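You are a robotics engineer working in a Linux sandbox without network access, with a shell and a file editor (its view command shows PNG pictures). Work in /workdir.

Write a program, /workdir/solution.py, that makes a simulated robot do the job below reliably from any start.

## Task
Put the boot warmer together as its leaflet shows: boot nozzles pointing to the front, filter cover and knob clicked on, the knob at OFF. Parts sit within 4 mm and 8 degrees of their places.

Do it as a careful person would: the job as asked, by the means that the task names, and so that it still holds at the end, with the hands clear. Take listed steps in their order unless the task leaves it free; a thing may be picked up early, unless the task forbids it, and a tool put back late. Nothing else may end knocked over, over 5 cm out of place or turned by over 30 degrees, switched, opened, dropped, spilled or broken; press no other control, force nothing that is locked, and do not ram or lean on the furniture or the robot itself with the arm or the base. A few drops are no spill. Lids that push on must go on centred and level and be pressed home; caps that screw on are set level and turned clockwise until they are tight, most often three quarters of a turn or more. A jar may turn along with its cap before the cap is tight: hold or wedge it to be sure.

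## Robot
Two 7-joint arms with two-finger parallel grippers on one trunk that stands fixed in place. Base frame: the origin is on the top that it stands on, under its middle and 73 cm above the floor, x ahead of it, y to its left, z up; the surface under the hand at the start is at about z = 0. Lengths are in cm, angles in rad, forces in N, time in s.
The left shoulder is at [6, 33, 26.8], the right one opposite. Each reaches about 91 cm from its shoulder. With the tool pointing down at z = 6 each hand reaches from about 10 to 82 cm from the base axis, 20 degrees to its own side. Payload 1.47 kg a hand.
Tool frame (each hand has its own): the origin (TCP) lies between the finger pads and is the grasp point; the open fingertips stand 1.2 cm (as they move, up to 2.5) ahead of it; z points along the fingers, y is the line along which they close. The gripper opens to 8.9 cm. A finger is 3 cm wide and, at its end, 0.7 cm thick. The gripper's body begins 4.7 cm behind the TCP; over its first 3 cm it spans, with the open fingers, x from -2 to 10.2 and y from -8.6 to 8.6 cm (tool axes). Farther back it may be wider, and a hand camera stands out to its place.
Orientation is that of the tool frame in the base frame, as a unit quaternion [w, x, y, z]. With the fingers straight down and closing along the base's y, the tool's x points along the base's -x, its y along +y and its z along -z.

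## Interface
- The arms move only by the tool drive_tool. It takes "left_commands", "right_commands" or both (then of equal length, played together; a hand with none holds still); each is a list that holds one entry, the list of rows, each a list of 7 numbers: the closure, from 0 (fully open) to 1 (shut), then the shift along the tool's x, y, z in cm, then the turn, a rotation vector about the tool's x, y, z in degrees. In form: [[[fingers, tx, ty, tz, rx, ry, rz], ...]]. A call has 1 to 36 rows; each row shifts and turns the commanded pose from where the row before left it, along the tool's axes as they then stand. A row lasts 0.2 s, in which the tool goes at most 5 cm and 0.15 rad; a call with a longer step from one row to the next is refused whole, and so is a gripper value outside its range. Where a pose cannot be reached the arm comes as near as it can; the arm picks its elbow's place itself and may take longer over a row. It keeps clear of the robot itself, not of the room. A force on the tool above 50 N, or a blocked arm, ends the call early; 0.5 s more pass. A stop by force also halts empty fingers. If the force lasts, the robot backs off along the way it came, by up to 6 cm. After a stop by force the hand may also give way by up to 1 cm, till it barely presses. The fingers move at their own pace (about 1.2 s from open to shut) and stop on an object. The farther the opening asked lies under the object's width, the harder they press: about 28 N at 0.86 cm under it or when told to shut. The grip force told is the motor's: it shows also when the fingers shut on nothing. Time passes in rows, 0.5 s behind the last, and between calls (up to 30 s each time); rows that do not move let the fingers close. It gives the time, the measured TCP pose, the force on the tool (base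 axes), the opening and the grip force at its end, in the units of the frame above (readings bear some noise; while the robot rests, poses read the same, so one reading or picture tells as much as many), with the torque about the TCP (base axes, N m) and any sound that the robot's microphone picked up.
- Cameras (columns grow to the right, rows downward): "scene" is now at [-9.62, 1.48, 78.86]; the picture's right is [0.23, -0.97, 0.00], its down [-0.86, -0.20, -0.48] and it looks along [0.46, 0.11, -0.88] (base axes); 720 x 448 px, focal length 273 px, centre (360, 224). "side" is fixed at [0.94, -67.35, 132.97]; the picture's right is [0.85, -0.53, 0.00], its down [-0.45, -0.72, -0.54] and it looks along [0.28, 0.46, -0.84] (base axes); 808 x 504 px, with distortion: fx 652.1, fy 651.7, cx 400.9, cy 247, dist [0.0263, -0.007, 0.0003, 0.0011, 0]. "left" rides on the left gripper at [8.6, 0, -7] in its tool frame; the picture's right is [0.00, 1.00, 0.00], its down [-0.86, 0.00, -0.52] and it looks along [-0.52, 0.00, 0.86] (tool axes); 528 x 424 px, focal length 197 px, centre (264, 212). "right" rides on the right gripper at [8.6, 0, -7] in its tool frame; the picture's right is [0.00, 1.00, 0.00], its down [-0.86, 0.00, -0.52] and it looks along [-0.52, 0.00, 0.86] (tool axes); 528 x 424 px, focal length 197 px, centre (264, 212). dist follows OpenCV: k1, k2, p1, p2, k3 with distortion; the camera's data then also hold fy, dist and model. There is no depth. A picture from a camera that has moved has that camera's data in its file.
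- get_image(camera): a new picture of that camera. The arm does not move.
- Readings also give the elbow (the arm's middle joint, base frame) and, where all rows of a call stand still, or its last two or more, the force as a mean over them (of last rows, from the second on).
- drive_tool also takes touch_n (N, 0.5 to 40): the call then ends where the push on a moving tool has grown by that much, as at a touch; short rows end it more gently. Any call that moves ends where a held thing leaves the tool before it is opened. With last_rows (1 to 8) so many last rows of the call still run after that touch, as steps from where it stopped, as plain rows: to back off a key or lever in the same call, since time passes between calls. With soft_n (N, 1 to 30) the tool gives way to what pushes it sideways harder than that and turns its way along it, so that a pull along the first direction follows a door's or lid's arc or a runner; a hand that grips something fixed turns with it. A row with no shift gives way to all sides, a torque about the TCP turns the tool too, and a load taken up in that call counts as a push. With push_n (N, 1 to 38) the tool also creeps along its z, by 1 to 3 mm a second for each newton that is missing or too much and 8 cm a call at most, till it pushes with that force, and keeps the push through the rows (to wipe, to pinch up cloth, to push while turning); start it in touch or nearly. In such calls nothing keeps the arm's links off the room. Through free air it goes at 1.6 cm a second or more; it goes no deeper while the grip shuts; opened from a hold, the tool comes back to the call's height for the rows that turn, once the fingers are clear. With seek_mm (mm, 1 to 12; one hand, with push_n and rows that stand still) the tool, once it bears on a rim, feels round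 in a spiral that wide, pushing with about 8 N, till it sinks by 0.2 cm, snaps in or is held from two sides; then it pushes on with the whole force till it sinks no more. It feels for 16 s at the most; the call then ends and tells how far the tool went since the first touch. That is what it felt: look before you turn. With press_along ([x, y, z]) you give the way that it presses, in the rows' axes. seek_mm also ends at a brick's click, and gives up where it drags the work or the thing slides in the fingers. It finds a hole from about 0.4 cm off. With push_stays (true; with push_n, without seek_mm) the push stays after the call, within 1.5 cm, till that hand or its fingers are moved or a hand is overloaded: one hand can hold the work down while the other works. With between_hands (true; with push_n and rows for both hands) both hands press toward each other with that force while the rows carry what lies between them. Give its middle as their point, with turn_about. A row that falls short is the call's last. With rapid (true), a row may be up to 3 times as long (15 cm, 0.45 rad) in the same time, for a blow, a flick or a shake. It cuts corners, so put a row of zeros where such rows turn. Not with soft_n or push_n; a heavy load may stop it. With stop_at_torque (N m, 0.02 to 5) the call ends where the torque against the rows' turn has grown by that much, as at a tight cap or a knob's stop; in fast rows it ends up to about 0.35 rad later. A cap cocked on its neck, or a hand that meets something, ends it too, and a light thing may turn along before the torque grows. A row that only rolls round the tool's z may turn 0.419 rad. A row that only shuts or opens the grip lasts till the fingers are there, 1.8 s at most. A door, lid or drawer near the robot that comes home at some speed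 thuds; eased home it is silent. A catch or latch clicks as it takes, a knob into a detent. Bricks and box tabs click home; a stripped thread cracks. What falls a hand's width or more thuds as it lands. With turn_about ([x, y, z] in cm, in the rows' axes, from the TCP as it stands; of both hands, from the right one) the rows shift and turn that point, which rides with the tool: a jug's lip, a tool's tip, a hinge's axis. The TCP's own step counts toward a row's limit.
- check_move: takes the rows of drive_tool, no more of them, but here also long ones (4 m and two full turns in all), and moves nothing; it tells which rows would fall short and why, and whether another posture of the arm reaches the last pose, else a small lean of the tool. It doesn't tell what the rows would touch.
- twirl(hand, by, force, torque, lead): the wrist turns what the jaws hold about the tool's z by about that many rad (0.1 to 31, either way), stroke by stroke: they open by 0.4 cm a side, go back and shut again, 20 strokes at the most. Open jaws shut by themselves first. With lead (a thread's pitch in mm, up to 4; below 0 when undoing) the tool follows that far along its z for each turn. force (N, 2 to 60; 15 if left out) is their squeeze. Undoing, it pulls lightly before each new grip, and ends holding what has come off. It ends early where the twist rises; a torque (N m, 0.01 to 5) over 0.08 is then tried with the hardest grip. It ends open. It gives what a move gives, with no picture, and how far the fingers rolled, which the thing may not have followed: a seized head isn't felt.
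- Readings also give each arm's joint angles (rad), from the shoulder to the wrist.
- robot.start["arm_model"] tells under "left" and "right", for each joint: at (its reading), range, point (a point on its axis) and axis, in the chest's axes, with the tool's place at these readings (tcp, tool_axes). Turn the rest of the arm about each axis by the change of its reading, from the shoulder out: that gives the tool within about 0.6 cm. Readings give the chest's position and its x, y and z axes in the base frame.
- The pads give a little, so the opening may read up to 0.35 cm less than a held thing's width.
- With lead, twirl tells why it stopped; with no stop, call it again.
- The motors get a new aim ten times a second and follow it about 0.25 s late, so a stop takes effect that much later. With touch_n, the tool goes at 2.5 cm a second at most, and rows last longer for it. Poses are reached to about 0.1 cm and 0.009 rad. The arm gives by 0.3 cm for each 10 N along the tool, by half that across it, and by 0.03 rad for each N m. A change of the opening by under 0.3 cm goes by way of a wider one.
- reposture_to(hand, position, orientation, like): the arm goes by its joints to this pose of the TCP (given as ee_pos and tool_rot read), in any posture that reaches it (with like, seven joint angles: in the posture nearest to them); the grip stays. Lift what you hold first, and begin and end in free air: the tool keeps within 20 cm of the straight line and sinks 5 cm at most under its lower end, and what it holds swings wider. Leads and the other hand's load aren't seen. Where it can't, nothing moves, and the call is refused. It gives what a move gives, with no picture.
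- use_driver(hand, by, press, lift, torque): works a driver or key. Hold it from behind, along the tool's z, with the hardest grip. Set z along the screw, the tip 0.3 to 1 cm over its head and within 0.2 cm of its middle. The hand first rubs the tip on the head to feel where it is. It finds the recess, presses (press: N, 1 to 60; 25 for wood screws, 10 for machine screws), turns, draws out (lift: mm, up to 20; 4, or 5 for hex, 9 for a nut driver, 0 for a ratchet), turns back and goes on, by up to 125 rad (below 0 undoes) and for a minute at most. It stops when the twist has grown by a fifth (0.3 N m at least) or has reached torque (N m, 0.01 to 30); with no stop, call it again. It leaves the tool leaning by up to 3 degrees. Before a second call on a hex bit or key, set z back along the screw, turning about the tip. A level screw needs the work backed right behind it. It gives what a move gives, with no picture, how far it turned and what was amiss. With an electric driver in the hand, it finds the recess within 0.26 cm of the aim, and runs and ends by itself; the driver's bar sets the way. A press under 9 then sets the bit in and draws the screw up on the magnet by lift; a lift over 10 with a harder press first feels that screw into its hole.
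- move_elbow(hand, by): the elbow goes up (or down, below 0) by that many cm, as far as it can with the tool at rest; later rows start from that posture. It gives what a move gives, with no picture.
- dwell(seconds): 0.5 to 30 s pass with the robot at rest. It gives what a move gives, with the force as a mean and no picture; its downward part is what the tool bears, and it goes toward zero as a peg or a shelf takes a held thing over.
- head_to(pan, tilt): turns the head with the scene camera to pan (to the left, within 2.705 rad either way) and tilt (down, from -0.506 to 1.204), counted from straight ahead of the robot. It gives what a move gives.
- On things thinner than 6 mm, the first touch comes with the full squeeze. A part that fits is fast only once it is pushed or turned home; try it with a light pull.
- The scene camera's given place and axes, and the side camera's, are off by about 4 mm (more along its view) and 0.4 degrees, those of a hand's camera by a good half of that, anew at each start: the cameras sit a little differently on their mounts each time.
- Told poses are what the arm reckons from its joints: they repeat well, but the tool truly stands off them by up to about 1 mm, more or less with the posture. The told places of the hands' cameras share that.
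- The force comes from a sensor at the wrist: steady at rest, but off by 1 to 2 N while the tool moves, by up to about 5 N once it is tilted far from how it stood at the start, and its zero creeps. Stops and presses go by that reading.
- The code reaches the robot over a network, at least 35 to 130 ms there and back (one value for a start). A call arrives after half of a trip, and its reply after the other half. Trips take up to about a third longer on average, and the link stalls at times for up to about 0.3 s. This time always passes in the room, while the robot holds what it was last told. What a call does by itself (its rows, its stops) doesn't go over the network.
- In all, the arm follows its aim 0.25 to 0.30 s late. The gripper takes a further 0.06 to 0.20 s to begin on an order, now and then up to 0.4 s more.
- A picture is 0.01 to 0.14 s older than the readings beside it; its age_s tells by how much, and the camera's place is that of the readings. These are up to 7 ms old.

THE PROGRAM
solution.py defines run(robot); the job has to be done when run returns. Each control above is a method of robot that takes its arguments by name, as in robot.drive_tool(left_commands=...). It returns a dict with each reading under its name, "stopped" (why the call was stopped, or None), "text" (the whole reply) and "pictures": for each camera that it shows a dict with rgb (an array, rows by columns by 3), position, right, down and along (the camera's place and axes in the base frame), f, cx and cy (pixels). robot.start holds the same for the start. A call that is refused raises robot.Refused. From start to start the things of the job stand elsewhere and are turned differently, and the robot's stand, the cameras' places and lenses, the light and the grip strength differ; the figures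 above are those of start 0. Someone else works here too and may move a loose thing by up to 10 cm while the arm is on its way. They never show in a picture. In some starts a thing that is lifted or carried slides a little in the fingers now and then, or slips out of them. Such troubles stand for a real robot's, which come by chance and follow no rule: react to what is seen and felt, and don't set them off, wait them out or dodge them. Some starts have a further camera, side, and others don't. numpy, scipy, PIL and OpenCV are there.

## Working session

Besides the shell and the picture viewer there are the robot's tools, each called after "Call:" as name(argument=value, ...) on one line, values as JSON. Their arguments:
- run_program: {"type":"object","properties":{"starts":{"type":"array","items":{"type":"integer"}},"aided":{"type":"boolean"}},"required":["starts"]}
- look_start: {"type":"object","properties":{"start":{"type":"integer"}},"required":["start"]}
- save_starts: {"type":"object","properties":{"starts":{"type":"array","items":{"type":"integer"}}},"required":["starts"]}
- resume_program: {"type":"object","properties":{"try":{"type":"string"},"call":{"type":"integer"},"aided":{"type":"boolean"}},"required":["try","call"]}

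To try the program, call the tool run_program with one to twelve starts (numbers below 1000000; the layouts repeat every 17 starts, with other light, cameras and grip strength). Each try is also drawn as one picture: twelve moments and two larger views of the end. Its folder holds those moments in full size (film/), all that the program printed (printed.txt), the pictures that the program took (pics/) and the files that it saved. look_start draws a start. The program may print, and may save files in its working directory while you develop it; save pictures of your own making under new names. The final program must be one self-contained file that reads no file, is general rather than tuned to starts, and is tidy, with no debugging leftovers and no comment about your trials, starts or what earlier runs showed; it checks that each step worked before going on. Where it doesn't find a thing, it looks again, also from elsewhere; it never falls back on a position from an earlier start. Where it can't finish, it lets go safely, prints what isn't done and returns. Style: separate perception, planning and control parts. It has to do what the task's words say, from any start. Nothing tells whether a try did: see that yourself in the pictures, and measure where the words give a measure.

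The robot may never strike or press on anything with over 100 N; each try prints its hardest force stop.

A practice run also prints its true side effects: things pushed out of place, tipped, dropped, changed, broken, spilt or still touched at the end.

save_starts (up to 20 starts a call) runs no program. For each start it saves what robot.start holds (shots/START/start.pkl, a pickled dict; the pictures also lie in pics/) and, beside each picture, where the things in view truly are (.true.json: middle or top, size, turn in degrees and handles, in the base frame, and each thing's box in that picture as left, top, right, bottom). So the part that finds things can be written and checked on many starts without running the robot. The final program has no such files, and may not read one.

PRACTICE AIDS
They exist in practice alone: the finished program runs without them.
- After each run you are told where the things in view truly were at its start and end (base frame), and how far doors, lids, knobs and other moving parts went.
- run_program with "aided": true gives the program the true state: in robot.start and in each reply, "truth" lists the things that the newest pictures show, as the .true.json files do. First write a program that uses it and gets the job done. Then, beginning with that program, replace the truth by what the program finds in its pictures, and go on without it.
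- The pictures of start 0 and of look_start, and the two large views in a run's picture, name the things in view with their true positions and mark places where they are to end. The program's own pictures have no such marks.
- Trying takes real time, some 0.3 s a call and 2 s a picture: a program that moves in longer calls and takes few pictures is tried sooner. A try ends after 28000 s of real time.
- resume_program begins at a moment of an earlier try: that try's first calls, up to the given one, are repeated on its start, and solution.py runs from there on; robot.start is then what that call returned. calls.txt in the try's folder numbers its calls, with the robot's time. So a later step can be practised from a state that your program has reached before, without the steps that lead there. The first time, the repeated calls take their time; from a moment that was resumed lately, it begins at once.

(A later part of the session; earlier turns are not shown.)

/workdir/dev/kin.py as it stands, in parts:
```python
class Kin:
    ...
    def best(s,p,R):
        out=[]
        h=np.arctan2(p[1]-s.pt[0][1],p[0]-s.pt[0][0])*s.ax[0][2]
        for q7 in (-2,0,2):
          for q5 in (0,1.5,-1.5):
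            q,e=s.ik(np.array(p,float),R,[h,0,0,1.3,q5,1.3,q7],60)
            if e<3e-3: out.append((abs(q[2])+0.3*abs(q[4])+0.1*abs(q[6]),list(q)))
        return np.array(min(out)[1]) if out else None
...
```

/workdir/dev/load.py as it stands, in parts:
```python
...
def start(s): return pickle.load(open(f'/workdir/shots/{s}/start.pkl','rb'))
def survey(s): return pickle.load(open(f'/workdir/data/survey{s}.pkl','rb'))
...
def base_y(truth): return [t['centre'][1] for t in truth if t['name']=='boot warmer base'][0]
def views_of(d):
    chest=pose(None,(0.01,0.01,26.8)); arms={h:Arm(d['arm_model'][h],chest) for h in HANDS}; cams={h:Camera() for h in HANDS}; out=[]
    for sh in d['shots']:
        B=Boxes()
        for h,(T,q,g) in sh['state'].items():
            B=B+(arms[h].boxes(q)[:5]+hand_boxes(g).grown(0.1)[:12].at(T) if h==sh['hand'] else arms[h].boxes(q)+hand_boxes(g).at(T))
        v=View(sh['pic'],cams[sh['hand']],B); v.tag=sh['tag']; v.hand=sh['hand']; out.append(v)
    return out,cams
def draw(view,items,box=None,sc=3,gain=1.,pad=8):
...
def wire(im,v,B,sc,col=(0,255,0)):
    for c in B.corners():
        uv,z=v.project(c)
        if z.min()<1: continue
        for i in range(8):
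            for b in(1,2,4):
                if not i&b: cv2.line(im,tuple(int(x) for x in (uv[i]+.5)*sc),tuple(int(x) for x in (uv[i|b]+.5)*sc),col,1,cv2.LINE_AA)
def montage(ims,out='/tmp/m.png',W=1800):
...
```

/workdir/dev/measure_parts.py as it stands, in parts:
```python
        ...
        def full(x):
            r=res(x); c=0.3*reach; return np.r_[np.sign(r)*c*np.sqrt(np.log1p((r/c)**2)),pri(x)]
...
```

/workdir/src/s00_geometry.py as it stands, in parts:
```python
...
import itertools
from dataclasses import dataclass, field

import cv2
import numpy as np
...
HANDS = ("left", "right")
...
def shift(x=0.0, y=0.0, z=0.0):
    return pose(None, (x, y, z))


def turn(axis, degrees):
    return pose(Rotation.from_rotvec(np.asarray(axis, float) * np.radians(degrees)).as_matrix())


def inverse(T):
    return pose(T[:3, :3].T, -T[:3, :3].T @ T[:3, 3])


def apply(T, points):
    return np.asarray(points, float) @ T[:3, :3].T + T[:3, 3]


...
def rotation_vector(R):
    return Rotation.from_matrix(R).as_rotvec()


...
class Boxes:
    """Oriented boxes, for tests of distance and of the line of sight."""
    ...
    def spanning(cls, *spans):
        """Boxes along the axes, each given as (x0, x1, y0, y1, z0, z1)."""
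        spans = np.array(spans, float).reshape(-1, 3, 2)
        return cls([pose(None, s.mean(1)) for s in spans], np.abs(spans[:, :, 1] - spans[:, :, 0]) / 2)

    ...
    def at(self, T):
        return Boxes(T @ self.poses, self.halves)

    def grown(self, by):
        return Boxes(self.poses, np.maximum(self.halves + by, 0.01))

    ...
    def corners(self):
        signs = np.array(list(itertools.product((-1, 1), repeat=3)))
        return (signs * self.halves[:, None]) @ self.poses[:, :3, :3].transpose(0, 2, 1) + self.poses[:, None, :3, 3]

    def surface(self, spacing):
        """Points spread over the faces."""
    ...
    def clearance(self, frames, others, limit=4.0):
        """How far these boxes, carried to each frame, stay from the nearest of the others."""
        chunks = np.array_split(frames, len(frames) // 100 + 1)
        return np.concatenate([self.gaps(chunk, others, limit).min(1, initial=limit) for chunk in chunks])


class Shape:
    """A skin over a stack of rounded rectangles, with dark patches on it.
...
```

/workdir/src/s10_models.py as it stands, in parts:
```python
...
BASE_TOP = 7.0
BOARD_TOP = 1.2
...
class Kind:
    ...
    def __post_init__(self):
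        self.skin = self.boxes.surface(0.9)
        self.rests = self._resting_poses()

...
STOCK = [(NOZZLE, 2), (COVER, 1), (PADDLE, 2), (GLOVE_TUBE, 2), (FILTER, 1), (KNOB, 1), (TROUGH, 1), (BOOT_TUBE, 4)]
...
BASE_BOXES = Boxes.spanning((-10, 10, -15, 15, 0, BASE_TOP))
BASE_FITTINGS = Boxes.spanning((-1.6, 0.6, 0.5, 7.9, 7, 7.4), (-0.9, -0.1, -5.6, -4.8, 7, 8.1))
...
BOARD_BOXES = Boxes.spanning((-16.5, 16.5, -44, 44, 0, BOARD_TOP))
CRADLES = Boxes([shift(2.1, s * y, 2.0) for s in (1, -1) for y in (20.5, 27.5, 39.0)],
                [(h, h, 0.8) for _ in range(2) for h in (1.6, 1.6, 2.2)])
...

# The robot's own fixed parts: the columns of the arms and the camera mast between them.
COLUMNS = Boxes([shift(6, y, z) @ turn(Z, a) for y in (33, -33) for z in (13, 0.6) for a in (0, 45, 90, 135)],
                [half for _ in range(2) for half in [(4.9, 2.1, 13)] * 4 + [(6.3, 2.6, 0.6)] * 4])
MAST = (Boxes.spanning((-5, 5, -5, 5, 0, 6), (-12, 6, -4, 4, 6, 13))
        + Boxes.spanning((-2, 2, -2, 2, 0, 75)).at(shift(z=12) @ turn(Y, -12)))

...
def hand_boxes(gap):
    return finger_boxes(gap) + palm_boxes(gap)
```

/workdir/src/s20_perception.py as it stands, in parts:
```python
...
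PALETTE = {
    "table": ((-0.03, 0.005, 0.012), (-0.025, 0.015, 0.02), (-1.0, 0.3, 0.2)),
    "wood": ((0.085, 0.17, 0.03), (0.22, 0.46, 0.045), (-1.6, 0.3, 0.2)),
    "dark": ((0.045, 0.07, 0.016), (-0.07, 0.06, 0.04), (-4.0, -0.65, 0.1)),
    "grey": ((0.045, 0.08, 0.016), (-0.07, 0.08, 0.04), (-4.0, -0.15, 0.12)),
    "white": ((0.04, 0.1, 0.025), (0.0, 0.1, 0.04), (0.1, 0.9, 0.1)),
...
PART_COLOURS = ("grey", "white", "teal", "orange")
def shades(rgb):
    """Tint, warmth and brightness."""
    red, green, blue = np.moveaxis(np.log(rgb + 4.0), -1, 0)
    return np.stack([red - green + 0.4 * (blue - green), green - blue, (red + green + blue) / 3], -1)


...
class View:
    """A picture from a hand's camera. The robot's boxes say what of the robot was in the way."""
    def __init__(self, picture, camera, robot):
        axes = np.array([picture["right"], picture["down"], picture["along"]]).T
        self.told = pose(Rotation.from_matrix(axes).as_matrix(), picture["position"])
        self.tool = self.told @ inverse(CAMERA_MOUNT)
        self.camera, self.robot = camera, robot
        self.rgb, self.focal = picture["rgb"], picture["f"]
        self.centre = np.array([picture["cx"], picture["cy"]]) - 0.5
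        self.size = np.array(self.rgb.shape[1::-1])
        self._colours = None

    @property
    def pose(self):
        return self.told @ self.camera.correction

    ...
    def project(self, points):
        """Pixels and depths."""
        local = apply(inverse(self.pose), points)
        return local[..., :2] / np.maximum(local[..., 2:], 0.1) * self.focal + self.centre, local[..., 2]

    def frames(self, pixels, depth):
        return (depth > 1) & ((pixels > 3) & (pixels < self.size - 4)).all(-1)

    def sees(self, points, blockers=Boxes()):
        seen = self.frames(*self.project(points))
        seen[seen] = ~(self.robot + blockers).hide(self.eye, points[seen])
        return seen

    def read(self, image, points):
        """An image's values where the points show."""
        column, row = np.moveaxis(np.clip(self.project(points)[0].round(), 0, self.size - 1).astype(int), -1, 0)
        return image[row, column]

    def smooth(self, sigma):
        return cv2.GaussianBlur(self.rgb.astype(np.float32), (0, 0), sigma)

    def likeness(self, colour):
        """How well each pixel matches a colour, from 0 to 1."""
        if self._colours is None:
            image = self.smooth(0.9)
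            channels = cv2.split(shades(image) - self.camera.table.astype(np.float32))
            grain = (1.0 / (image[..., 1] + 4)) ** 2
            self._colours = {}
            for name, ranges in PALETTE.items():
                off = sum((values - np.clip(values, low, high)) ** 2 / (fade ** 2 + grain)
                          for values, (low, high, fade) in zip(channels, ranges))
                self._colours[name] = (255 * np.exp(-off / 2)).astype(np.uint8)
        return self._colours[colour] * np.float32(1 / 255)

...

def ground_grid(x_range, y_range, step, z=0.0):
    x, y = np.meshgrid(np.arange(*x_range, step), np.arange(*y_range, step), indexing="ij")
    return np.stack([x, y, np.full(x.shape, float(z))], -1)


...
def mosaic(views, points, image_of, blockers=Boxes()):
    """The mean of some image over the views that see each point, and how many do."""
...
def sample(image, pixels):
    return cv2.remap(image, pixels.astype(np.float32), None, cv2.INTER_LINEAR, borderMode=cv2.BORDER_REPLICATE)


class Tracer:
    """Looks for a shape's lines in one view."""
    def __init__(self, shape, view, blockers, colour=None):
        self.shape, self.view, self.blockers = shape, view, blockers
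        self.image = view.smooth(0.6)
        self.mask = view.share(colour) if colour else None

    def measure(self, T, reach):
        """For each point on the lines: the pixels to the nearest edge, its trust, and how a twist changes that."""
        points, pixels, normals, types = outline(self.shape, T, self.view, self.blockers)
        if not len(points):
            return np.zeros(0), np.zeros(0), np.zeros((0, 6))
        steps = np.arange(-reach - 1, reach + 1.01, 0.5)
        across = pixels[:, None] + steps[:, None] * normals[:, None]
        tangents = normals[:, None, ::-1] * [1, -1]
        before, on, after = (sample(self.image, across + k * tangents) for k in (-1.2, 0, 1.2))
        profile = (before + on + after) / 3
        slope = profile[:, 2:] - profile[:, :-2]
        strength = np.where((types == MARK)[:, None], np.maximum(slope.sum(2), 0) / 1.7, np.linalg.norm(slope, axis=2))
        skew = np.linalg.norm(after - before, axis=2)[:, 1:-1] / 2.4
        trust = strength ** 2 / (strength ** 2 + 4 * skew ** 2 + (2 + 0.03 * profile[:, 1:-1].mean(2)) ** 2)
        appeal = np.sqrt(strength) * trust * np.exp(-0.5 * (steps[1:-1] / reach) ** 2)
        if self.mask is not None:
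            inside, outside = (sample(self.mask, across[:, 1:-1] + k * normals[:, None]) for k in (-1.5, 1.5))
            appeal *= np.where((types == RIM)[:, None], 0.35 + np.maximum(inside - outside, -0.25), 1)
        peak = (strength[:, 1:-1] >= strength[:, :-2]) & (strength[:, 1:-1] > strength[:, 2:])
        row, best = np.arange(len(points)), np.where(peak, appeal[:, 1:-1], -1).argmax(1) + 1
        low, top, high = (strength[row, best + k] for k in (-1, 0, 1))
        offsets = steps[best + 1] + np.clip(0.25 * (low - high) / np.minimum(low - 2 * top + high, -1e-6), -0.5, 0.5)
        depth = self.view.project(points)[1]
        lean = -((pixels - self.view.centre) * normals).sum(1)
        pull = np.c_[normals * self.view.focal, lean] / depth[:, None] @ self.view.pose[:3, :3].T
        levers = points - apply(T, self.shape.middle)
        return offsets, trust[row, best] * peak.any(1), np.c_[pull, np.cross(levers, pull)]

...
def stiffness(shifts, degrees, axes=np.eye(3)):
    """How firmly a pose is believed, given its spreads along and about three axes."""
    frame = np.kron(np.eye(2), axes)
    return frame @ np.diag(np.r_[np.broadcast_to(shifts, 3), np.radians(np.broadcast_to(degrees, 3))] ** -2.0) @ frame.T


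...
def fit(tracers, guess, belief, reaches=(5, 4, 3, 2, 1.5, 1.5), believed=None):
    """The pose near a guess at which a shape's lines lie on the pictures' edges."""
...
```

View /tmp/m.png

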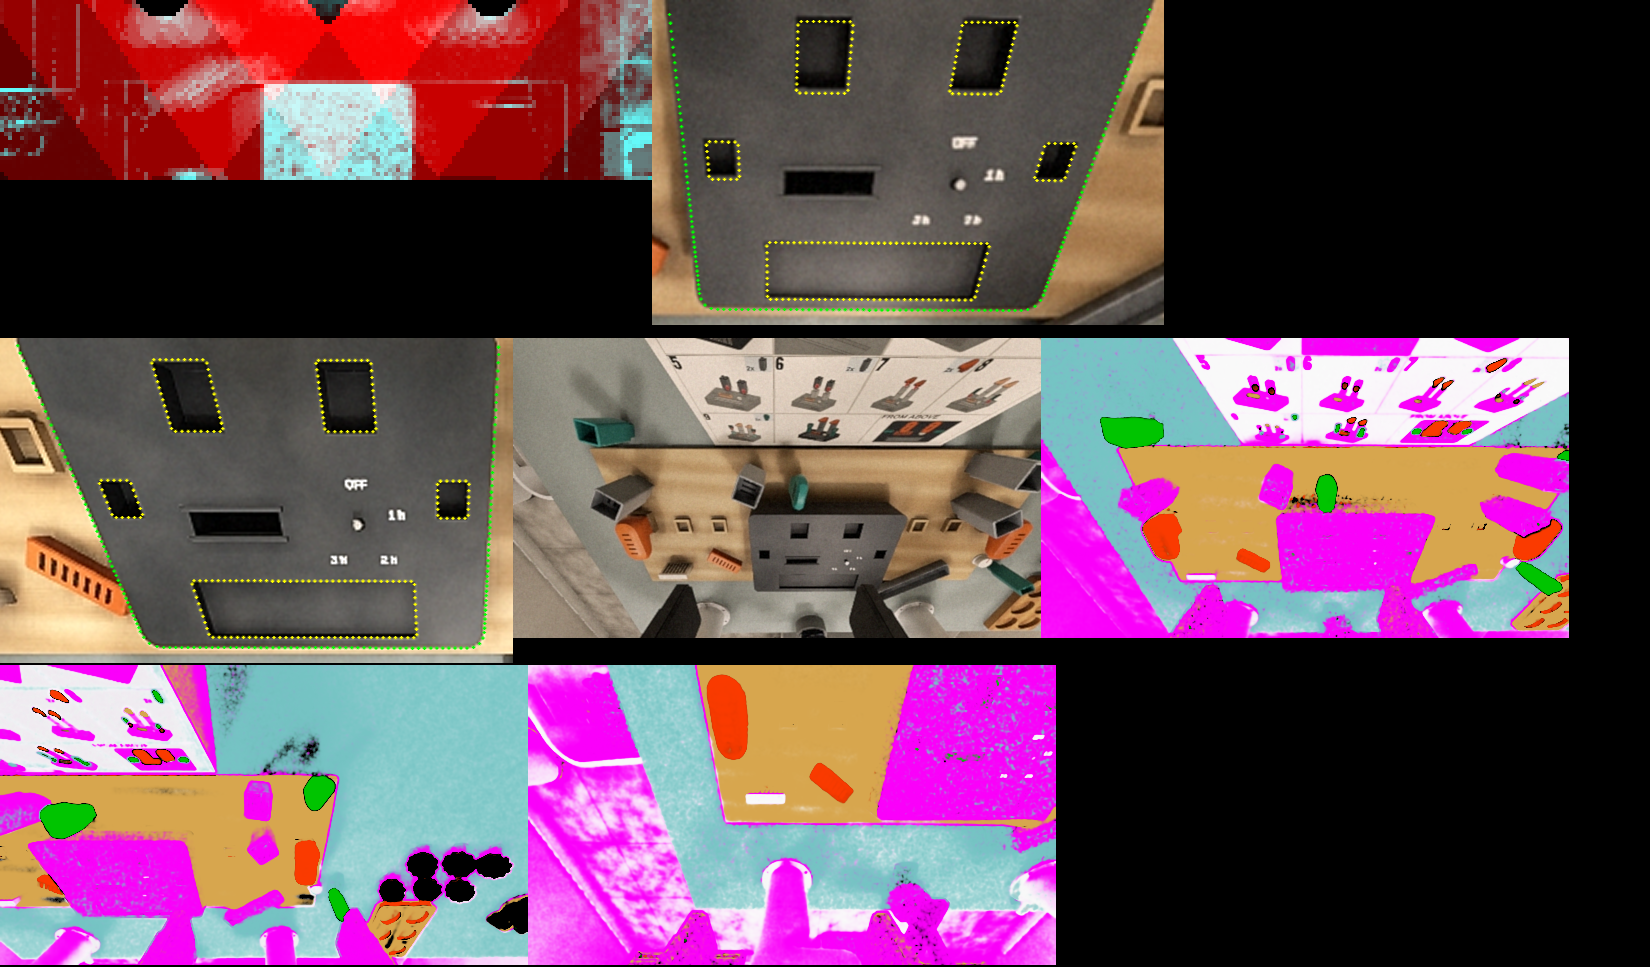

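```bash
cd /workdir; cat >> dev/load.py <<'E'
def calibrated(s):
    d=survey(s); V,cams=views_of(d); c=pickle.load(open('/workdir/data/calib.pkl','rb'))[s]
    for h in HANDS: cams[h].correction,cams[h].table=c['cams'][h]
    return d,V,cams,c['base'],c['board']
E
cat > /tmp/t.py <<'E'
exec(open('/workdir/dev/load.py').read())
ims=[]
for s in (3,8,13,16):
    d,V,cams,base,board=calibrated(s); by=base_y(d['truth']); st=start(s)
    S=[View(st['pictures'][h],cams[h],hand_boxes(8.9).at(View(st['pictures'][h],cams[h],Boxes()).tool)) for h in HANDS]
    for L in (32.7,31.5,30.5,29.7):
        sh=Shape([(0, 0.1, 21, 0.02), (L, 0.1, 21, 0.02)], creases=(1,))
        tr=[Tracer(sh,v,BASE_BOXES.at(base)+BOARD_BOXES.at(board),'white') for v in V+S]
        f=max((fit(tr,shift(55.1,by)@turn(Y,a),stiffness((2,2,2),(.3,6,1)),(8,6,4,3,2,1.5,1.5)) for a in (26,29,32,35)),key=lambda f:f.merit)
        print(s,L,f.pose[:3,3]-(0,by,0),np.degrees(rotation_vector(f.pose[:3,:3])),round(f.quality,3),apply(f.pose,(0,0,L)))
    if s==3:
        ims+= [draw(v,[(sh,f.pose,Boxes())],box=(0,0,528,424),sc=1) for v in S]
        for k in (8,9,18,19):
            im=np.clip(cv2.resize(V[k].rgb[:200,:,::-1],None,fx=1.7,fy=1.7)*1.3,0,255).astype(np.uint8); wire(im,V[k],CRADLES.at(board),1.7); ims.append(im)
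        for k in (2,12):
            im=np.clip(cv2.resize(V[k].rgb[:,:,::-1],None,fx=1.7,fy=1.7)*1.5,0,255).astype(np.uint8); wire(im,V[k],CRADLES.at(board)+MAST+COLUMNS,1.7); ims.append(im[:580])
montage(ims)
E
python /tmp/t.py
```

```text
3 32.7 [55.14 -0.01  0.59] [ 0.02 29.93  0.01] 0.785 [71.45 11.98 28.93]
3 31.5 [55.14 -0.01  0.59] [ 0.02 29.93  0.02] 0.787 [70.86 11.98 27.89]
3 30.5 [55.14 -0.01  0.59] [ 0.02 29.92  0.01] 0.789 [70.35 11.99 27.02]
3 29.7 [55.14 -0.01  0.6 ] [ 0.03 29.94  0.02] 0.785 [69.96 11.98 26.33]
8 32.7 [55.03  0.12  0.6 ] [ 0.11 29.95  0.13] 0.766 [71.36 -2.92 28.94]
8 31.5 [55.03  0.12  0.6 ] [ 0.11 29.94  0.13] 0.758 [70.76 -2.91 27.9 ]
8 30.5 [55.03  0.12  0.6 ] [ 0.11 29.95  0.13] 0.759 [70.26 -2.92 27.03]
8 29.7 [55.03  0.12  0.6 ] [ 0.11 29.95  0.13] 0.759 [69.86 -2.91 26.34]
13 32.7 [55.06  0.01  0.63] [-0.03 30.16 -0.04] 0.757 [71.48 12.02 28.9 ]
13 31.5 [55.06  0.01  0.63] [-0.02 30.16 -0.03] 0.761 [70.88 12.02 27.86]
13 30.5 [55.05  0.01  0.6 ] [-0.01 30.13 -0.03] 0.746 [70.36 12.01 26.98]
13 29.7 [55.06  0.01  0.63] [-0.02 30.16 -0.03] 0.747 [69.98 12.02 26.31]
16 32.7 [55.01  0.01  0.59] [-0.02 30.05  0.07] 0.794 [71.39 -2.97 28.9 ]
16 31.5 [55.01  0.01  0.59] [-0.02 30.06  0.07] 0.795 [70.79 -2.97 27.86]
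16 30.5 [55.01  0.01  0.59] [-0.02 30.06  0.07] 0.795 [70.29 -2.97 26.99]
16 29.7 [55.01  0.01  0.59] [-0.02 30.06  0.08] 0.795 [69.89 -2.97 26.3 ]
```

View /tmp/m.png

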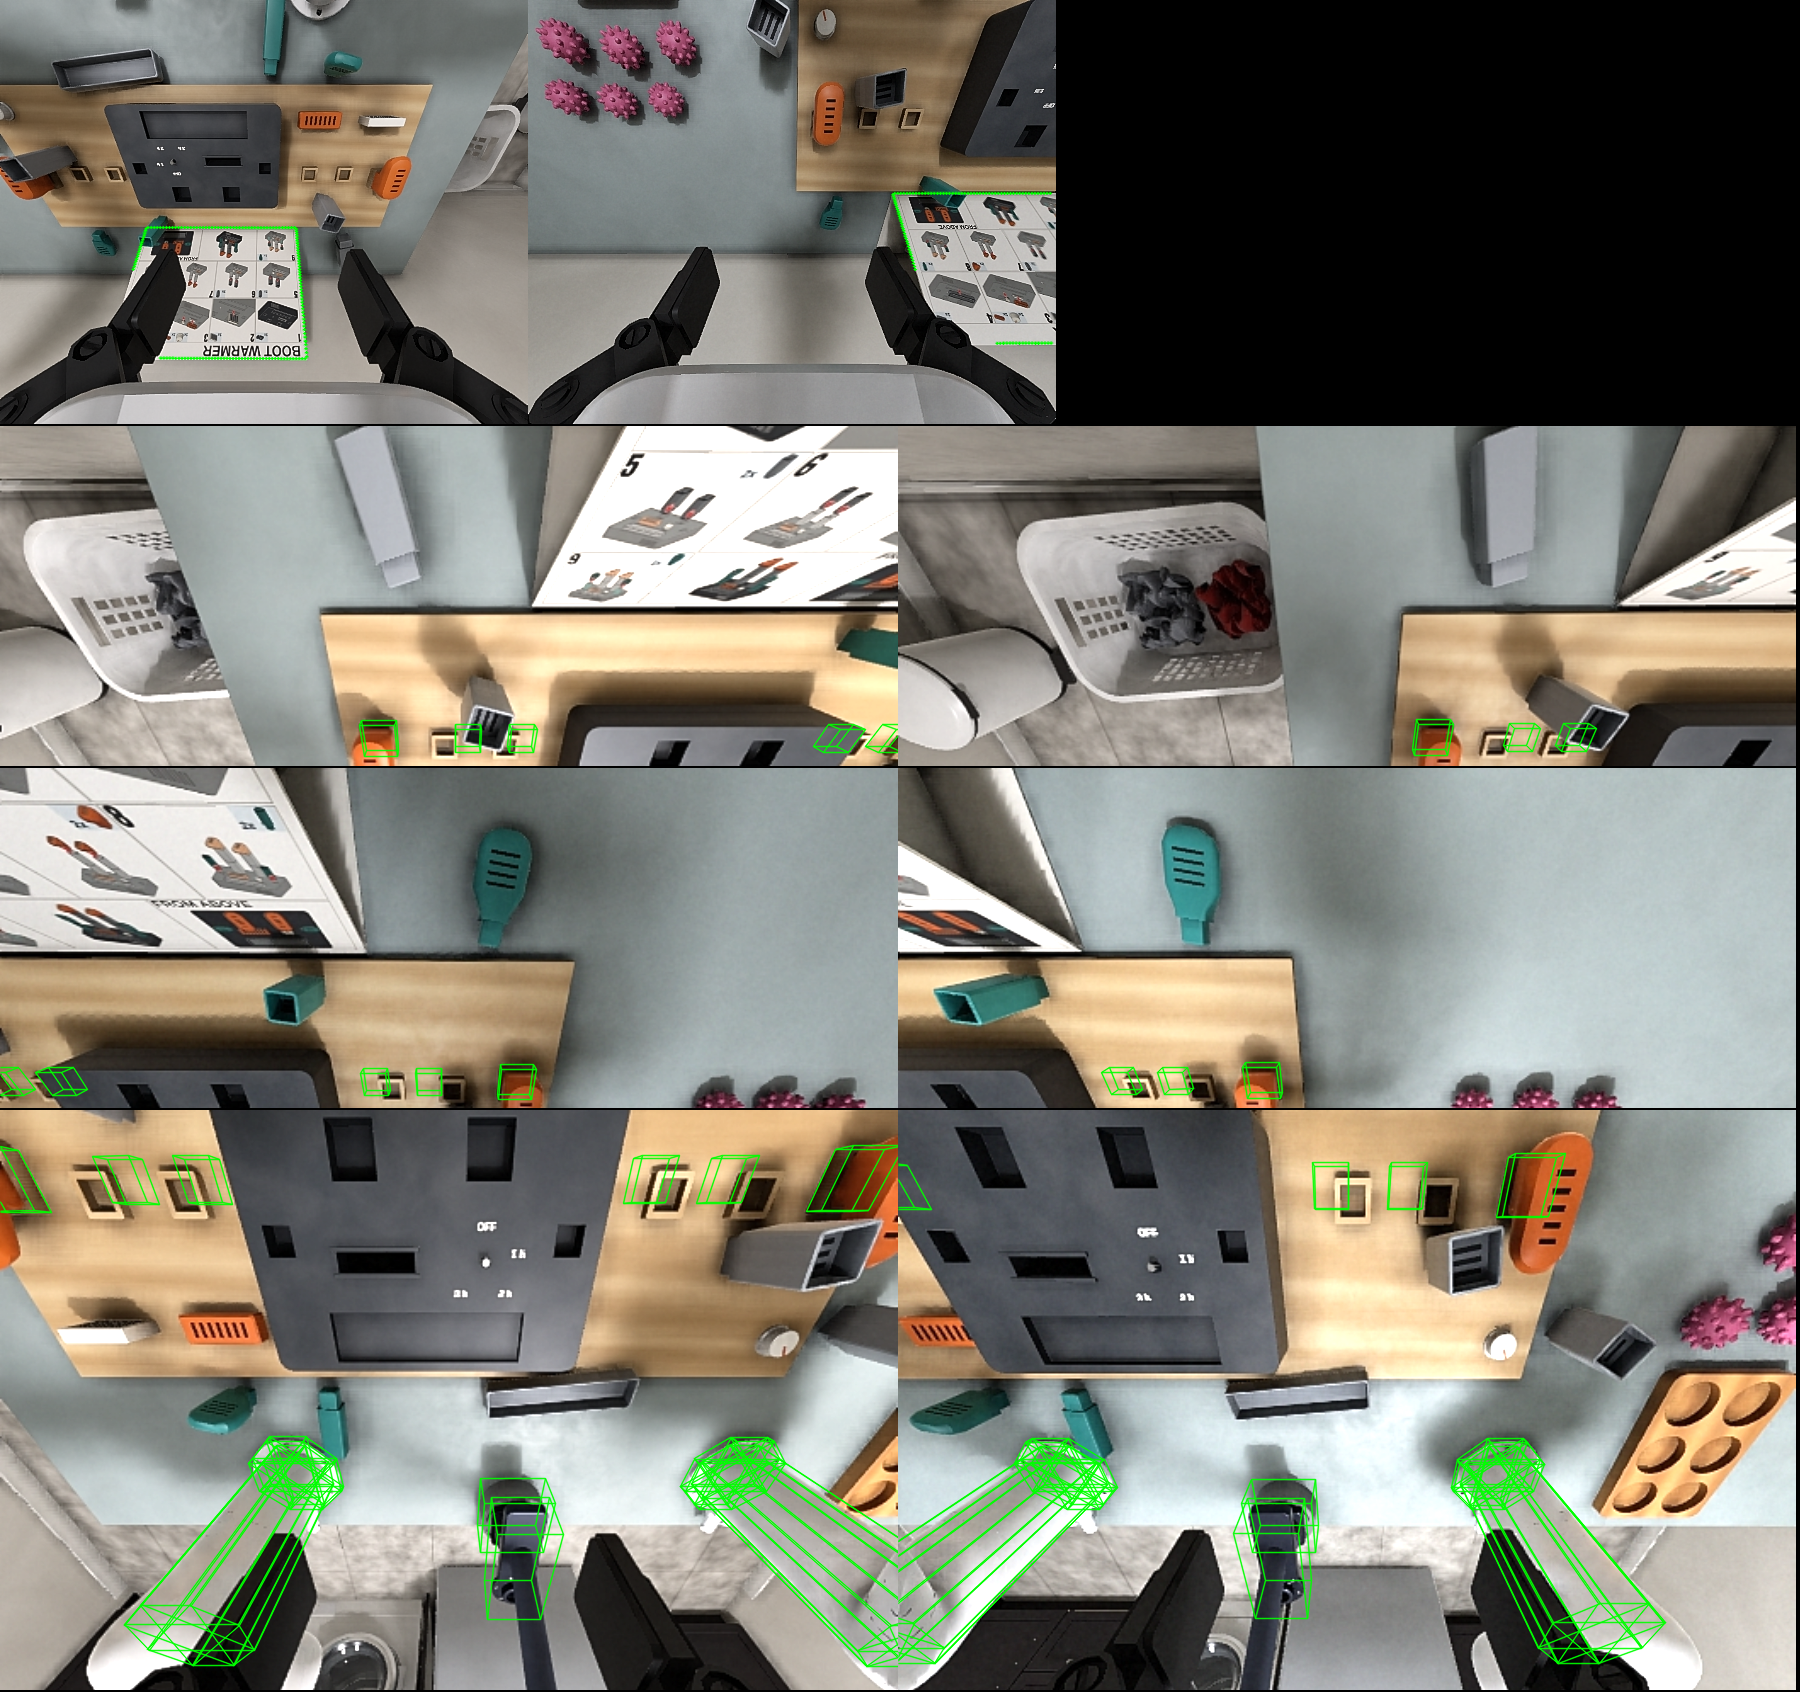

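```bash
cd /workdir; cat > /tmp/t.py <<'E'
exec(open('/workdir/dev/load.py').read())
d,V,cams,base,board=calibrated(13)
ims=[]
for sgn in(1,-1):
    g=ground_grid((-4,6),(18*sgn,44*sgn),0.04*1,2.8) if sgn>0 else ground_grid((-4,6),(-44,-18),0.04,2.8)
    P=apply(board,g)
    for v in ([V[0],V[1],V[8]] if sgn>0 else [V[11],V[12],V[18]]):
        im=cv2.remap(v.rgb[:,:,::-1].copy(),v.project(P)[0].astype(np.float32),None,cv2.INTER_CUBIC)
        for x in range(-4,6): cv2.line(im,(0,int((x+4)/.04)),(12,int((x+4)/.04)),(0,255,0)); cv2.putText(im,str(x),(14,int((x+4)/.04)+4),0,.35,(0,255,0))
        for y in range(26): cv2.line(im,(int(y/.04),0),(int(y/.04),12),(0,255,0)); cv2.putText(im,str(abs(y+(18 if sgn>0 else -44))),(int(y/.04)-6,24),0,.35,(0,255,0))
        ims.append(im)
montage(ims,W=1950)
E
python /tmp/t.py
```

```text
(no output)
```

View /tmp/m.png

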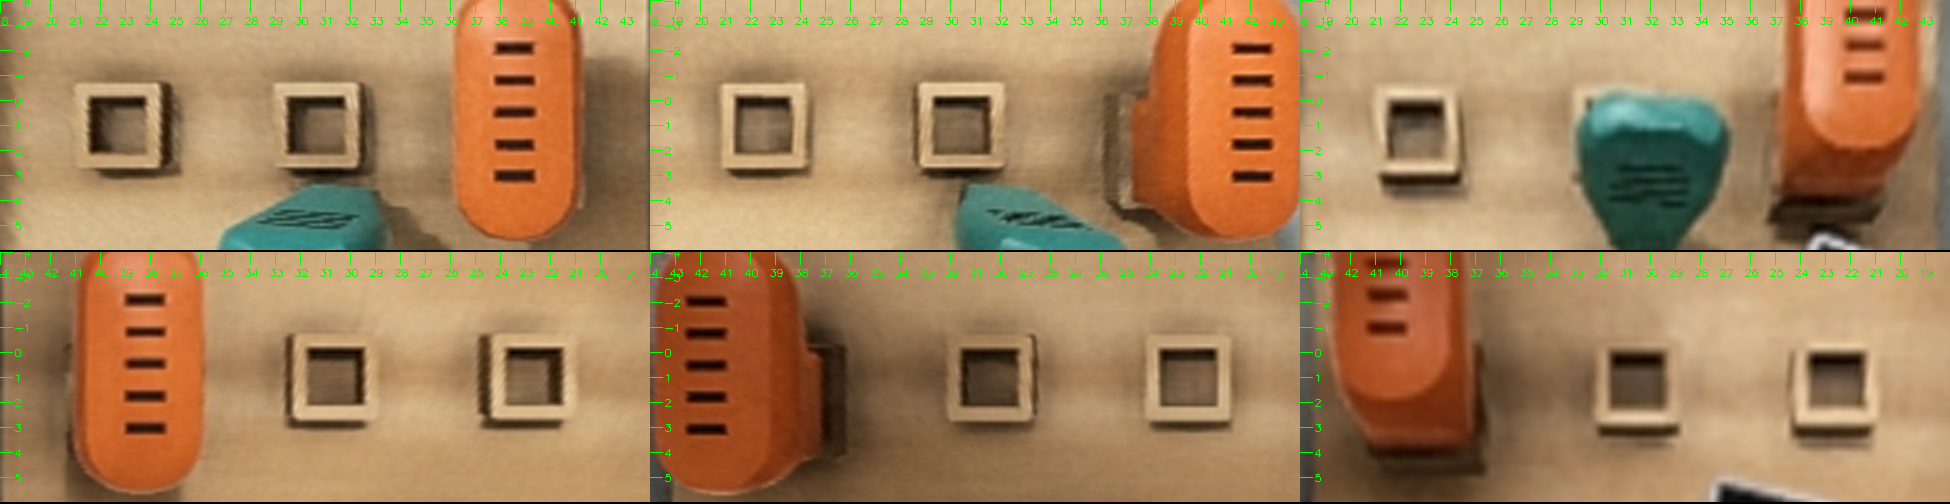

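```bash
cd /workdir; python - <<'E'
p='/workdir/src/s10_models.py'; s=open(p).read()
old=s[s.index("CRADLES = Boxes("):s.index("# The robot's own fixed parts")]
s=s.replace(old,'''CRADLES = Boxes([shift(x, side * y, 2.0) for side in (1, -1) for x, y in ((1.1, 22.5), (1.1, 30.5), (2.1, 39.0))],
                [(half, half, 0.8) for _ in range(2) for half in (1.7, 1.7, 2.3)])

# The leaflet is a panel that leans back on a stand. Its frame lies under the panel's lower edge.
LEAFLET_PANEL = shift(z=0.6) @ turn(Y, 30)
LEAFLET = Shape([(0, 0.1, 21, 0.02), (30, 0.1, 21, 0.02)], creases=(1,))
LEAFLET_BOXES = (Boxes.spanning((-0.1, 0.5, -21, 21, 0, 30)).at(LEAFLET_PANEL)
                 + Boxes.spanning((0, 19.3, -21, 21, 0, 0.6), (6, 19.3, -19, 19, 0, 9), (12, 19.3, -19, 19, 9, 20)))

''')
s=s.replace("at(shift(z=12) @ turn(Y, -12)))","at(shift(z=12) @ turn(Y, -14)))")
s=s.replace("self.skin = self.boxes.surface(0.9)","self.skin = self.boxes.grown(-0.15).surface(0.9)")
open(p,'w').write(s)
E
cat >> src/s20_perception.py <<'E'


def find_leaflet(views, board):
    """The leaflet's stand, somewhere behind the board."""
    panel = apply(LEAFLET_PANEL, ground_grid((-21, 21.1), (1, 30), 1.5)[..., [2, 0, 1]].reshape(-1, 3))
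    spots = [board @ shift(x, y) for x in np.arange(14, 30, 0.8) for y in np.arange(-24, 24.1, 0.8)]
    points = np.array([apply(spot, panel) for spot in spots])
    score = np.zeros(len(spots))
    for view in views:
        paper = view.share("white") - 3 * view.share("table", "wood")
        score += (view.read(paper, points) * view.frames(*view.project(points))).sum(1)
    tracers = [Tracer(LEAFLET, view, BOARD_BOXES.at(board), "white") for view in views]
    belief = stiffness((2, 2, 0.05), (0.1, 0.1, 8))
    found = max((fit(tracers, spots[score.argmax()] @ shift(x) @ LEAFLET_PANEL, belief, (8, 6, 4, 3, 2, 1.5))
                 for x in (-1.5, 0, 1.5)), key=lambda f: f.merit)
    return found.pose @ inverse(LEAFLET_PANEL), found.quality


def find_table(views, board):
    """The table top as far as it is seen, as a box."""
    grid = ground_grid((-50, 60), (-100, 100), 1.0)
    share, _ = mosaic(views, apply(board, grid), lambda view: view.share("table"), COLUMNS + MAST)
    x, y, _ = grid[ndimage.binary_opening(share > 0.6, np.ones((3, 3)))].T
    return Boxes.spanning((x.min() - 0.5, x.max() + 0.5, y.min() - 0.5, y.max() + 0.5, -5, 0)).at(board)


@dataclass(eq=False)
class Thing:
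    kind: Kind
    pose: np.ndarray

    @property
    def boxes(self):
        return self.kind.boxes.at(self.pose)

    @property
    def middle(self):
        return apply(self.pose, self.kind.shape.middle)


def boxes_of(things):
    return sum((thing.boxes for thing in things), Boxes())


@dataclass
class Scene:
    """Where things are. Fitted parts are kept in the base's frame, under their places."""
    base: np.ndarray
    board: np.ndarray
    leaflet: np.ndarray
    table: Boxes
    clutter: Boxes = field(default_factory=Boxes)
    loose: list = field(default_factory=list)
    fitted: dict = field(default_factory=dict)

    @property
    def ground(self):
        return self.table + BOARD_BOXES.at(self.board)

    @property
    def wall(self):
        """The wall is taken to stand where the table ends."""
        return Boxes([self.table.poses[0] @ shift(self.table.halves[0, 0] + 10, 0, 50)], [(10, 200, 60)])

    def assembled(self):
        return [Thing(thing.kind, self.base @ thing.pose) for thing in self.fitted.values()]

    def fixtures(self):
        return (COLUMNS + MAST + CRADLES.at(self.board) + LEAFLET_BOXES.at(self.leaflet) + self.clutter
                + boxes_of(self.assembled()))

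    def solids(self, without=None):
        """Everything that stands on the ground."""
        parts = boxes_of(thing for thing in self.loose if thing is not without)
        return self.fixtures() + (BASE_BOXES + BASE_FITTINGS).at(self.base) + parts

    def height(self, points):
        """The height of the table, the board or the base under some points."""
        tops = BOARD_BOXES.at(self.board) + BASE_BOXES.at(self.base)
        above = points * [1, 1, 0] + [0, 0, 0.6], points * [1, 1, 0] + [0, 0, 4]
        return BOARD_TOP * (tops.distance(above[0]) < 0) + BASE_TOP * (tops.distance(above[1]) < 0)


def find_clutter(views, scene):
    """Boxes over whatever else lies on the table: spots where no view shows the table's colour or a part's."""
    step = 2.0
    grid = apply(scene.board, ground_grid((-45, 45), (-95, 95), step))
    foreign, count = mosaic(views, grid, lambda view: 1 - view.share("table", *PART_COLOURS[:3]), scene.solids())
    flat = grid.reshape(-1, 3)
    open_ground = (scene.table.distance(flat - Z) < -0.9) & (BOARD_BOXES.at(scene.board).distance(flat) > 2)
    spots = (foreign > 0.6) & (count > 1) & open_ground.reshape(count.shape)
    labels, _ = ndimage.label(ndimage.binary_dilation(spots))
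    spans = [(a.start, a.stop - 1, b.start, b.stop - 1) for k, (a, b) in enumerate(ndimage.find_objects(labels), 1)
             if (spots & (labels == k)).sum() > 1]
    return Boxes.spanning(*[(-45 + step * x0, -45 + step * x1, -95 + step * y0, -95 + step * y1, 0, 7)
                            for x0, x1, y0, y1 in spans]).at(scene.board)


# ---- Loose parts ---------------------------------------------------------------------

class Votes:
    """For each part's colour, a grid of how well the views agree that something of that colour is there."""

    STEP = 0.6

    def __init__(self, views, scene, low, high):
        self.low = np.array(low, float)
        axes = [np.arange(a, b, self.STEP, dtype=np.float32) for a, b in zip(low, high)]
        grid = np.stack(np.meshgrid(*axes, indexing="ij"), -1)
        self.columns = grid[:, :, 0].astype(float)
        points = grid.reshape(-1, 3)
        total, count = np.zeros((len(points), len(PART_COLOURS)), np.float32), np.zeros(len(points), np.float32)
        for view in views:
            evidence, depth = self._evidence(view, scene)
            pixels, distance = view.project(points)
            seen = np.nonzero(view.frames(pixels, distance))[0]
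            column, row = pixels[seen].round().astype(int).T
            free = distance[seen] < depth[row, column] + 0.3
            total[seen[free]] += evidence[row[free], column[free]]
            count[seen[free]] += 1
        self.grids = {colour: (total[:, k] / (count + 0.5)).reshape(grid.shape[:3])
                      for k, colour in enumerate(PART_COLOURS)}

    @staticmethod
    def _evidence(view, scene):
        """For each pixel: whether it shows each colour rather than what is known to lie there, and how far that is."""
        column, row = np.meshgrid(*(np.arange(1, n, 3) - c for n, c in zip(view.size, view.centre)))
        rays = np.stack([column, row, np.full(row.shape, view.focal)], -1).reshape(-1, 3) / view.focal
        layers = [scene.table, BOARD_BOXES.at(scene.board) + CRADLES.at(scene.board), BASE_BOXES.at(scene.base),
                  view.robot + (COLUMNS + MAST + LEAFLET_BOXES.at(scene.leaflet)).grown(0.2) + scene.clutter
                  + boxes_of(scene.loose + scene.assembled())]
        depths = np.array([boxes.depth(view.eye, rays @ view.pose[:3, :3].T) for boxes in layers] + [0 * rays[:, 0] + 1e3])
        table, wood, dark, grey, white = (view.likeness(name) for name in ("table", "wood", "dark", "grey", "white"))
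        known = np.zeros_like(table)
        anything = np.maximum.reduce([table, wood, grey, white])
        for k, likeness in enumerate((table, wood, dark, anything, anything)):
            there = cv2.dilate((depths.argmin(0) == k).reshape(row.shape).astype(np.uint8), np.ones((2, 2), np.uint8))
            known = np.maximum(known, likeness * cv2.resize(there, tuple(view.size), interpolation=cv2.INTER_NEAREST))
        own = np.stack([grey, np.maximum(white, 0.4 * grey), view.likeness("teal"), view.likeness("orange")], -1)
        evidence = (own - known[..., None]) / (np.maximum(own.max(2), known) + 0.05)[..., None]
        evidence[..., 1] = np.where(known > 0.5 * grey, evidence[..., 1], np.maximum(evidence[..., 1], 0))
        depth = cv2.resize(depths.min(0).reshape(row.shape), tuple(view.size), interpolation=cv2.INTER_NEAREST)
        return np.where(evidence < 0, 2 * evidence, evidence), depth

    def fill(self, kind, attitude, positions):
        """The mean vote over a part's skin, for one attitude at many positions."""
        grid = self.grids[kind.colour]
        cells = np.rint((positions[:, None] + apply(attitude, kind.skin) - self.low) / self.STEP).astype(np.int32)
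        return grid[tuple(np.clip(cells[..., k], 0, grid.shape[k] - 1) for k in range(3))].mean(1)

    def guesses(self, kind, scene, attitudes, count, lifts=(0.0,)):
        """The poses that the votes favour, with their fills: at some places, and a few at each."""
        peaks = ndimage.uniform_filter(self.grids[kind.colour], 2).max(2)
        spots = self.columns[ndimage.binary_dilation(peaks > min(0.45, 0.7 * peaks.max()))]
        spots = spots[np.argsort(-peaks[tuple(np.rint((spots - self.low)[:, :2] / self.STEP).astype(int).T)])[:2500]]
        levels = [np.c_[spots[:, :2], scene.height(spots + offset)] for offset in (0 * X, 2 * X, -2 * X, 2 * Y, -2 * Y)]
        positions = np.unique(np.concatenate([p + lift * Z for p in levels for lift in lifts]).round(2), axis=0)
        fills = np.array([self.fill(kind, attitude, positions) for attitude in attitudes])
        solids, chosen, places = scene.solids(), [], []
        for a, p in zip(*np.unravel_index(np.argsort(-fills, axis=None)[:30000], fills.shape)):
            near = [(T, S) for T, S in places if np.linalg.norm(T - positions[p]) < 2.5]
            if fills[a, p] < 0.08 or len(chosen) >= count:
                break
            if len(near) >= 4 or any(np.einsum("sij,ij->s", S, attitudes[a][:3, :3]).max() > 2.8 for _, S in near):
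                continue
            T = shift(*positions[p]) @ attitudes[a]
            places.append((positions[p], (attitudes[a] @ np.array(kind.symmetries))[:, :3, :3]))
            if kind.boxes.clearance(T[None], solids[solids.poses[:, 2, 3] > 2.5], 1)[0] > -1.0:
                chosen.append(T)
        return chosen


def resting_attitudes(kind, step=10):
    """Each way of resting at each heading, leaving out those that look alike."""
    attitudes = []
    for rest in kind.rests:
        for yaw in range(0, 360, step):
            T = turn(Z, yaw) @ rest
            alike = (T @ np.array(kind.symmetries))[:, :3, :3]
            if not any(np.einsum("sij,ij->s", alike, known[:3, :3]).max() > 2.985 for known in attitudes):
                attitudes.append(T)
    return attitudes


def tracers_for(kind, T, views, blockers, count=6):
    """Tracers in the views that show a part best."""
    points = apply(T, kind.skin[::7])
    worth = [view.sees(points, blockers).mean() / np.linalg.norm(view.eye - points.mean(0)) for view in views]
    return [Tracer(kind.shape, views[k], blockers.near(points.mean(0), 40), kind.colour)
            for k in np.argsort(worth)[::-1][:count] if worth[k] > 0]


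def find_parts(views, scene, wanted, low, high):
    """Searches a region for the wanted kinds of parts, and adds those that it finds to the scene's loose ones."""
    votes, wanted, found = Votes(views, scene, low, high), list(wanted), []
    belief, candidates = stiffness((1, 1, 0.5), (6, 6, 15)), []
    for kind in {kind.name: kind for kind in wanted}.values():
        for guess in votes.guesses(kind, scene, resting_attitudes(kind), 6 + 5 * sum(k is kind for k in wanted)):
            tracers = tracers_for(kind, guess, views, scene.solids().grown(-0.1))
            if tracers:
                result = fit(tracers, guess, belief, (4, 3, 2.5, 2, 1.5))
                candidates.append((result, Thing(kind, result.pose), votes.fill(kind, result.pose, np.zeros((1, 3)))[0]))
    return candidates
E
python - <<'E'
p='/workdir/src/s20_perception.py'; s=open(p).read()
s=s.replace('''        self.shape, self.view, self.blockers = shape, view, blockers
        self.image = view.smooth(0.6)
        self.mask = view.share(colour) if colour else None
''','''        self.shape, self.view, self.blockers, self.colour = shape, view, blockers, colour
''')
s=s.replace("sample(self.image, across + k * tangents)","sample(self.view.sharp, across + k * tangents)")
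s=s.replace('''        if self.mask is not None:
            inside, outside = (sample(self.mask, across[:, 1:-1] + k * normals[:, None]) for k in (-1.5, 1.5))
''','''        if self.colour:
            mask = self.view.shares[self.colour]
            inside, outside = (sample(mask, across[:, 1:-1] + k * normals[:, None]) / 255 for k in (-1.5, 1.5))
''')
old=s[s.index("    def likeness(self, colour):"):s.index("def ground_grid")]
s=s.replace(old,'''    @cached_property
    def sharp(self):
        return self.smooth(0.6)

    @cached_property
    def likenesses(self):
        """How well each pixel matches each colour, from 0 to 255."""
        image = self.smooth(0.9)
        channels = cv2.split(shades(image) - self.camera.table.astype(np.float32))
        grain, images = (1.0 / (image[..., 1] + 4)) ** 2, {}
        for name, ranges in PALETTE.items():
            off = sum((values - np.clip(values, low, high)) ** 2 / (fade ** 2 + grain)
                      for values, (low, high, fade) in zip(channels, ranges))
            images[name] = (255 * np.exp(-off / 2)).astype(np.uint8)
        return images

    @cached_property
    def shares(self):
        """How likely each pixel is to show each colour rather than another, from 0 to 255."""
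        names = ("table", "wood", *PART_COLOURS)
        total = sum(self.likeness(name) for name in names) + 0.02
        return {name: (self.likenesses[name] / total).astype(np.uint8) for name in names}

    def likeness(self, colour):
        return self.likenesses[colour] * np.float32(1 / 255)

    def share(self, *colours):
        return sum(self.shares[name] * np.float32(1 / 255) for name in colours)


''')
s=s.replace("        self._colours = None\n","").replace("(-1.0, 0.3, 0.2)),","(-1.5, 0.3, 0.2)),")
open(p,'w').write(s)
p='/workdir/src/s00_geometry.py'; s=open(p).read()
s=s.replace("from dataclasses import dataclass, field\n","from dataclasses import dataclass, field\nfrom functools import cached_property\n")
open(p,'w').write(s)
E
cat > dev/t_parts.py <<'E'
exec(open('/workdir/dev/load.py').read())
for s in map(int,sys.argv[1:]):
    d,V,cams,base,board=calibrated(s); by=base_y(d['truth']); t=[time.time()]
    far=[v for v in V if v.tag=='far']
    leaflet,lq=find_leaflet(far,board); t.append(time.time()); table=find_table(V,board); t.append(time.time())
    scene=Scene(base,board,leaflet,table); scene.clutter=find_clutter(V,scene); t.append(time.time())
    C=find_parts(V,scene,[k for k,n in STOCK for _ in range(n)],(5,by-66,0.3),(74,by+64,13)); t.append(time.time())
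    print('==',s,'leaflet',leaflet[:3,3]-(55.05,by,0),round(lq,2),'table',table.corners()[0][[0,7]].round(0).tolist(),'clutter',[c[[0,7],:2].round(0).tolist() for c in scene.clutter.corners()],np.diff(t).round(1))
    C.sort(key=lambda c:-c[0].merit); taken=[]
    for r,th,fill in C:
        tr=min((x for x in d['truth'] if x['name']==th.kind.name),key=lambda x:np.linalg.norm(x['centre']-th.middle)); e=np.linalg.norm(tr['centre']-th.middle)
        over=any(th.kind.boxes.clearance(th.pose[None],o.boxes,1)[0]<-0.6 for o in taken)
        if not over: taken.append(th)
        if not over: print(f"{'  ' if e<1.2 else 'X '}{th.kind.name:13s}",th.middle.round(1),f"err {e:.2f} q {r.quality:.2f} merit {r.merit:.0f} n {r.points:.0f} fill {fill:.2f} tilt {np.degrees(np.arccos(th.pose[2,2].clip(-1,1))):.0f}/{tr['tilt']}")
E
python dev/t_parts.py 3 7
```

```text
== 3 leaflet [ 0.09 -0.02 -0.03] 0.89 table [[-5.0, -89.0, -5.0], [74.0, 70.0, -0.0]] clutter [[[-5.0, -81.0], [39.0, -49.0]]] [ 0.9  0.4  0.1 12.4]
  filter cover  [27.4 35.   2.3] err 0.04 q 0.78 merit 212 n 541 fill 0.81 tilt 1/0
  boot nozzle   [ 38.  -27.    4.8] err 0.13 q 0.77 merit 201 n 515 fill 0.61 tilt 0/0
  boot nozzle   [38.  51.   4.7] err 0.07 q 0.76 merit 185 n 493 fill 0.65 tilt 1/0
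  glove paddle  [ 60.6 -22.9   1.4] err 0.10 q 0.71 merit 156 n 479 fill 0.77 tilt 96/96
  glove paddle  [18.7 36.5  4.8] err 0.04 q 0.67 merit 131 n 467 fill 0.78 tilt 0/0
  glove tube    [15.1 25.5  1.4] err 0.17 q 0.71 merit 93 n 274 fill 0.82 tilt 91/90
  glove tube    [51.8 -2.9  6.1] err 0.09 q 0.59 merit 90 n 446 fill 0.65 tilt 0/0
  boot tube     [ 27.2 -35.9   5.4] err 0.02 q 0.59 merit 88 n 442 fill 0.54 tilt 0/0
  boot tube     [45.9 38.2  6.6] err 0.04 q 0.56 merit 85 n 491 fill 0.56 tilt 0/0
  boot tube     [62.5 47.7  2.1] err 0.05 q 0.58 merit 69 n 362 fill 0.26 tilt 91/90
  timer knob    [ 25.8 -27.8   2.3] err 0.16 q 0.33 merit -6 n 142 fill 0.28 tilt 103/0
  boot tube     [ 34.4 -20.3   6.7] err 0.30 q 0.30 merit -40 n 433 fill 0.27 tilt 179/0
X boot tube     [30.8  1.8 10.3] err 22.44 q 0.15 merit -155 n 631 fill 0.25 tilt 92/0
X boot tube     [36.2  6.6 13.6] err 27.58 q 0.06 merit -224 n 661 fill 0.26 tilt 180/0
== 7 leaflet [ 0.07  0.01 -0.06] 0.8 table [[-4.0, -98.0, -5.0], [74.0, 60.0, -0.0]] clutter [[[-5.0, -89.0], [39.0, -59.0]]] [ 0.7  0.4  0.1 13.2]
  filter cover  [29.2 24.6  2.2] err 0.11 q 0.78 merit 195 n 497 fill 0.61 tilt 1/0
  boot nozzle   [ 38.  -37.    4.7] err 0.02 q 0.76 merit 189 n 509 fill 0.52 tilt 0/0
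  boot nozzle   [38.  41.1  4.7] err 0.07 q 0.70 merit 163 n 520 fill 0.63 tilt 1/0
  boot tube     [ 44.3 -27.8   6.6] err 0.01 q 0.61 merit 99 n 449 fill 0.38 tilt 0/0
  boot tube     [ 52.  -27.    6.6] err 0.03 q 0.56 merit 85 n 484 fill 0.63 tilt 0/0
  glove paddle  [ 52.9 -37.1   5.9] err 0.11 q 0.58 merit 73 n 370 fill 0.59 tilt 1/0
  boot tube     [49.9 16.2  6.5] err 0.13 q 0.49 merit 65 n 657 fill 0.55 tilt 0/0
  glove tube    [ 26.  -47.    4.7] err 0.09 q 0.56 merit 56 n 304 fill 0.80 tilt 0/0
  boot tube     [47.7 38.6  6.6] err 0.08 q 0.52 merit 55 n 436 fill 0.41 tilt 0/0
  glove tube    [57.4 38.2  4.8] err 0.03 q 0.46 merit 24 n 319 fill 0.79 tilt 2/0
  timer knob    [ 28.7 -41.1   2.2] err 0.23 q 0.45 merit 11 n 139 fill 0.40 tilt 175/0
X boot tube     [ 21.  -23.4   1.7] err 24.16 q 0.28 merit -45 n 396 fill 0.37 tilt 93/0
  glove paddle  [48.4  8.   5.9] err 0.33 q 0.30 merit -49 n 517 fill 0.63 tilt 1/0
X boot tube     [32.  -0.4 10.4] err 24.63 q 0.11 merit -184 n 642 fill 0.22 tilt 88/0
X boot tube     [36.8 -2.2 13.6] err 23.60 q 0.10 merit -254 n 840 fill 0.19 tilt 0/0
```

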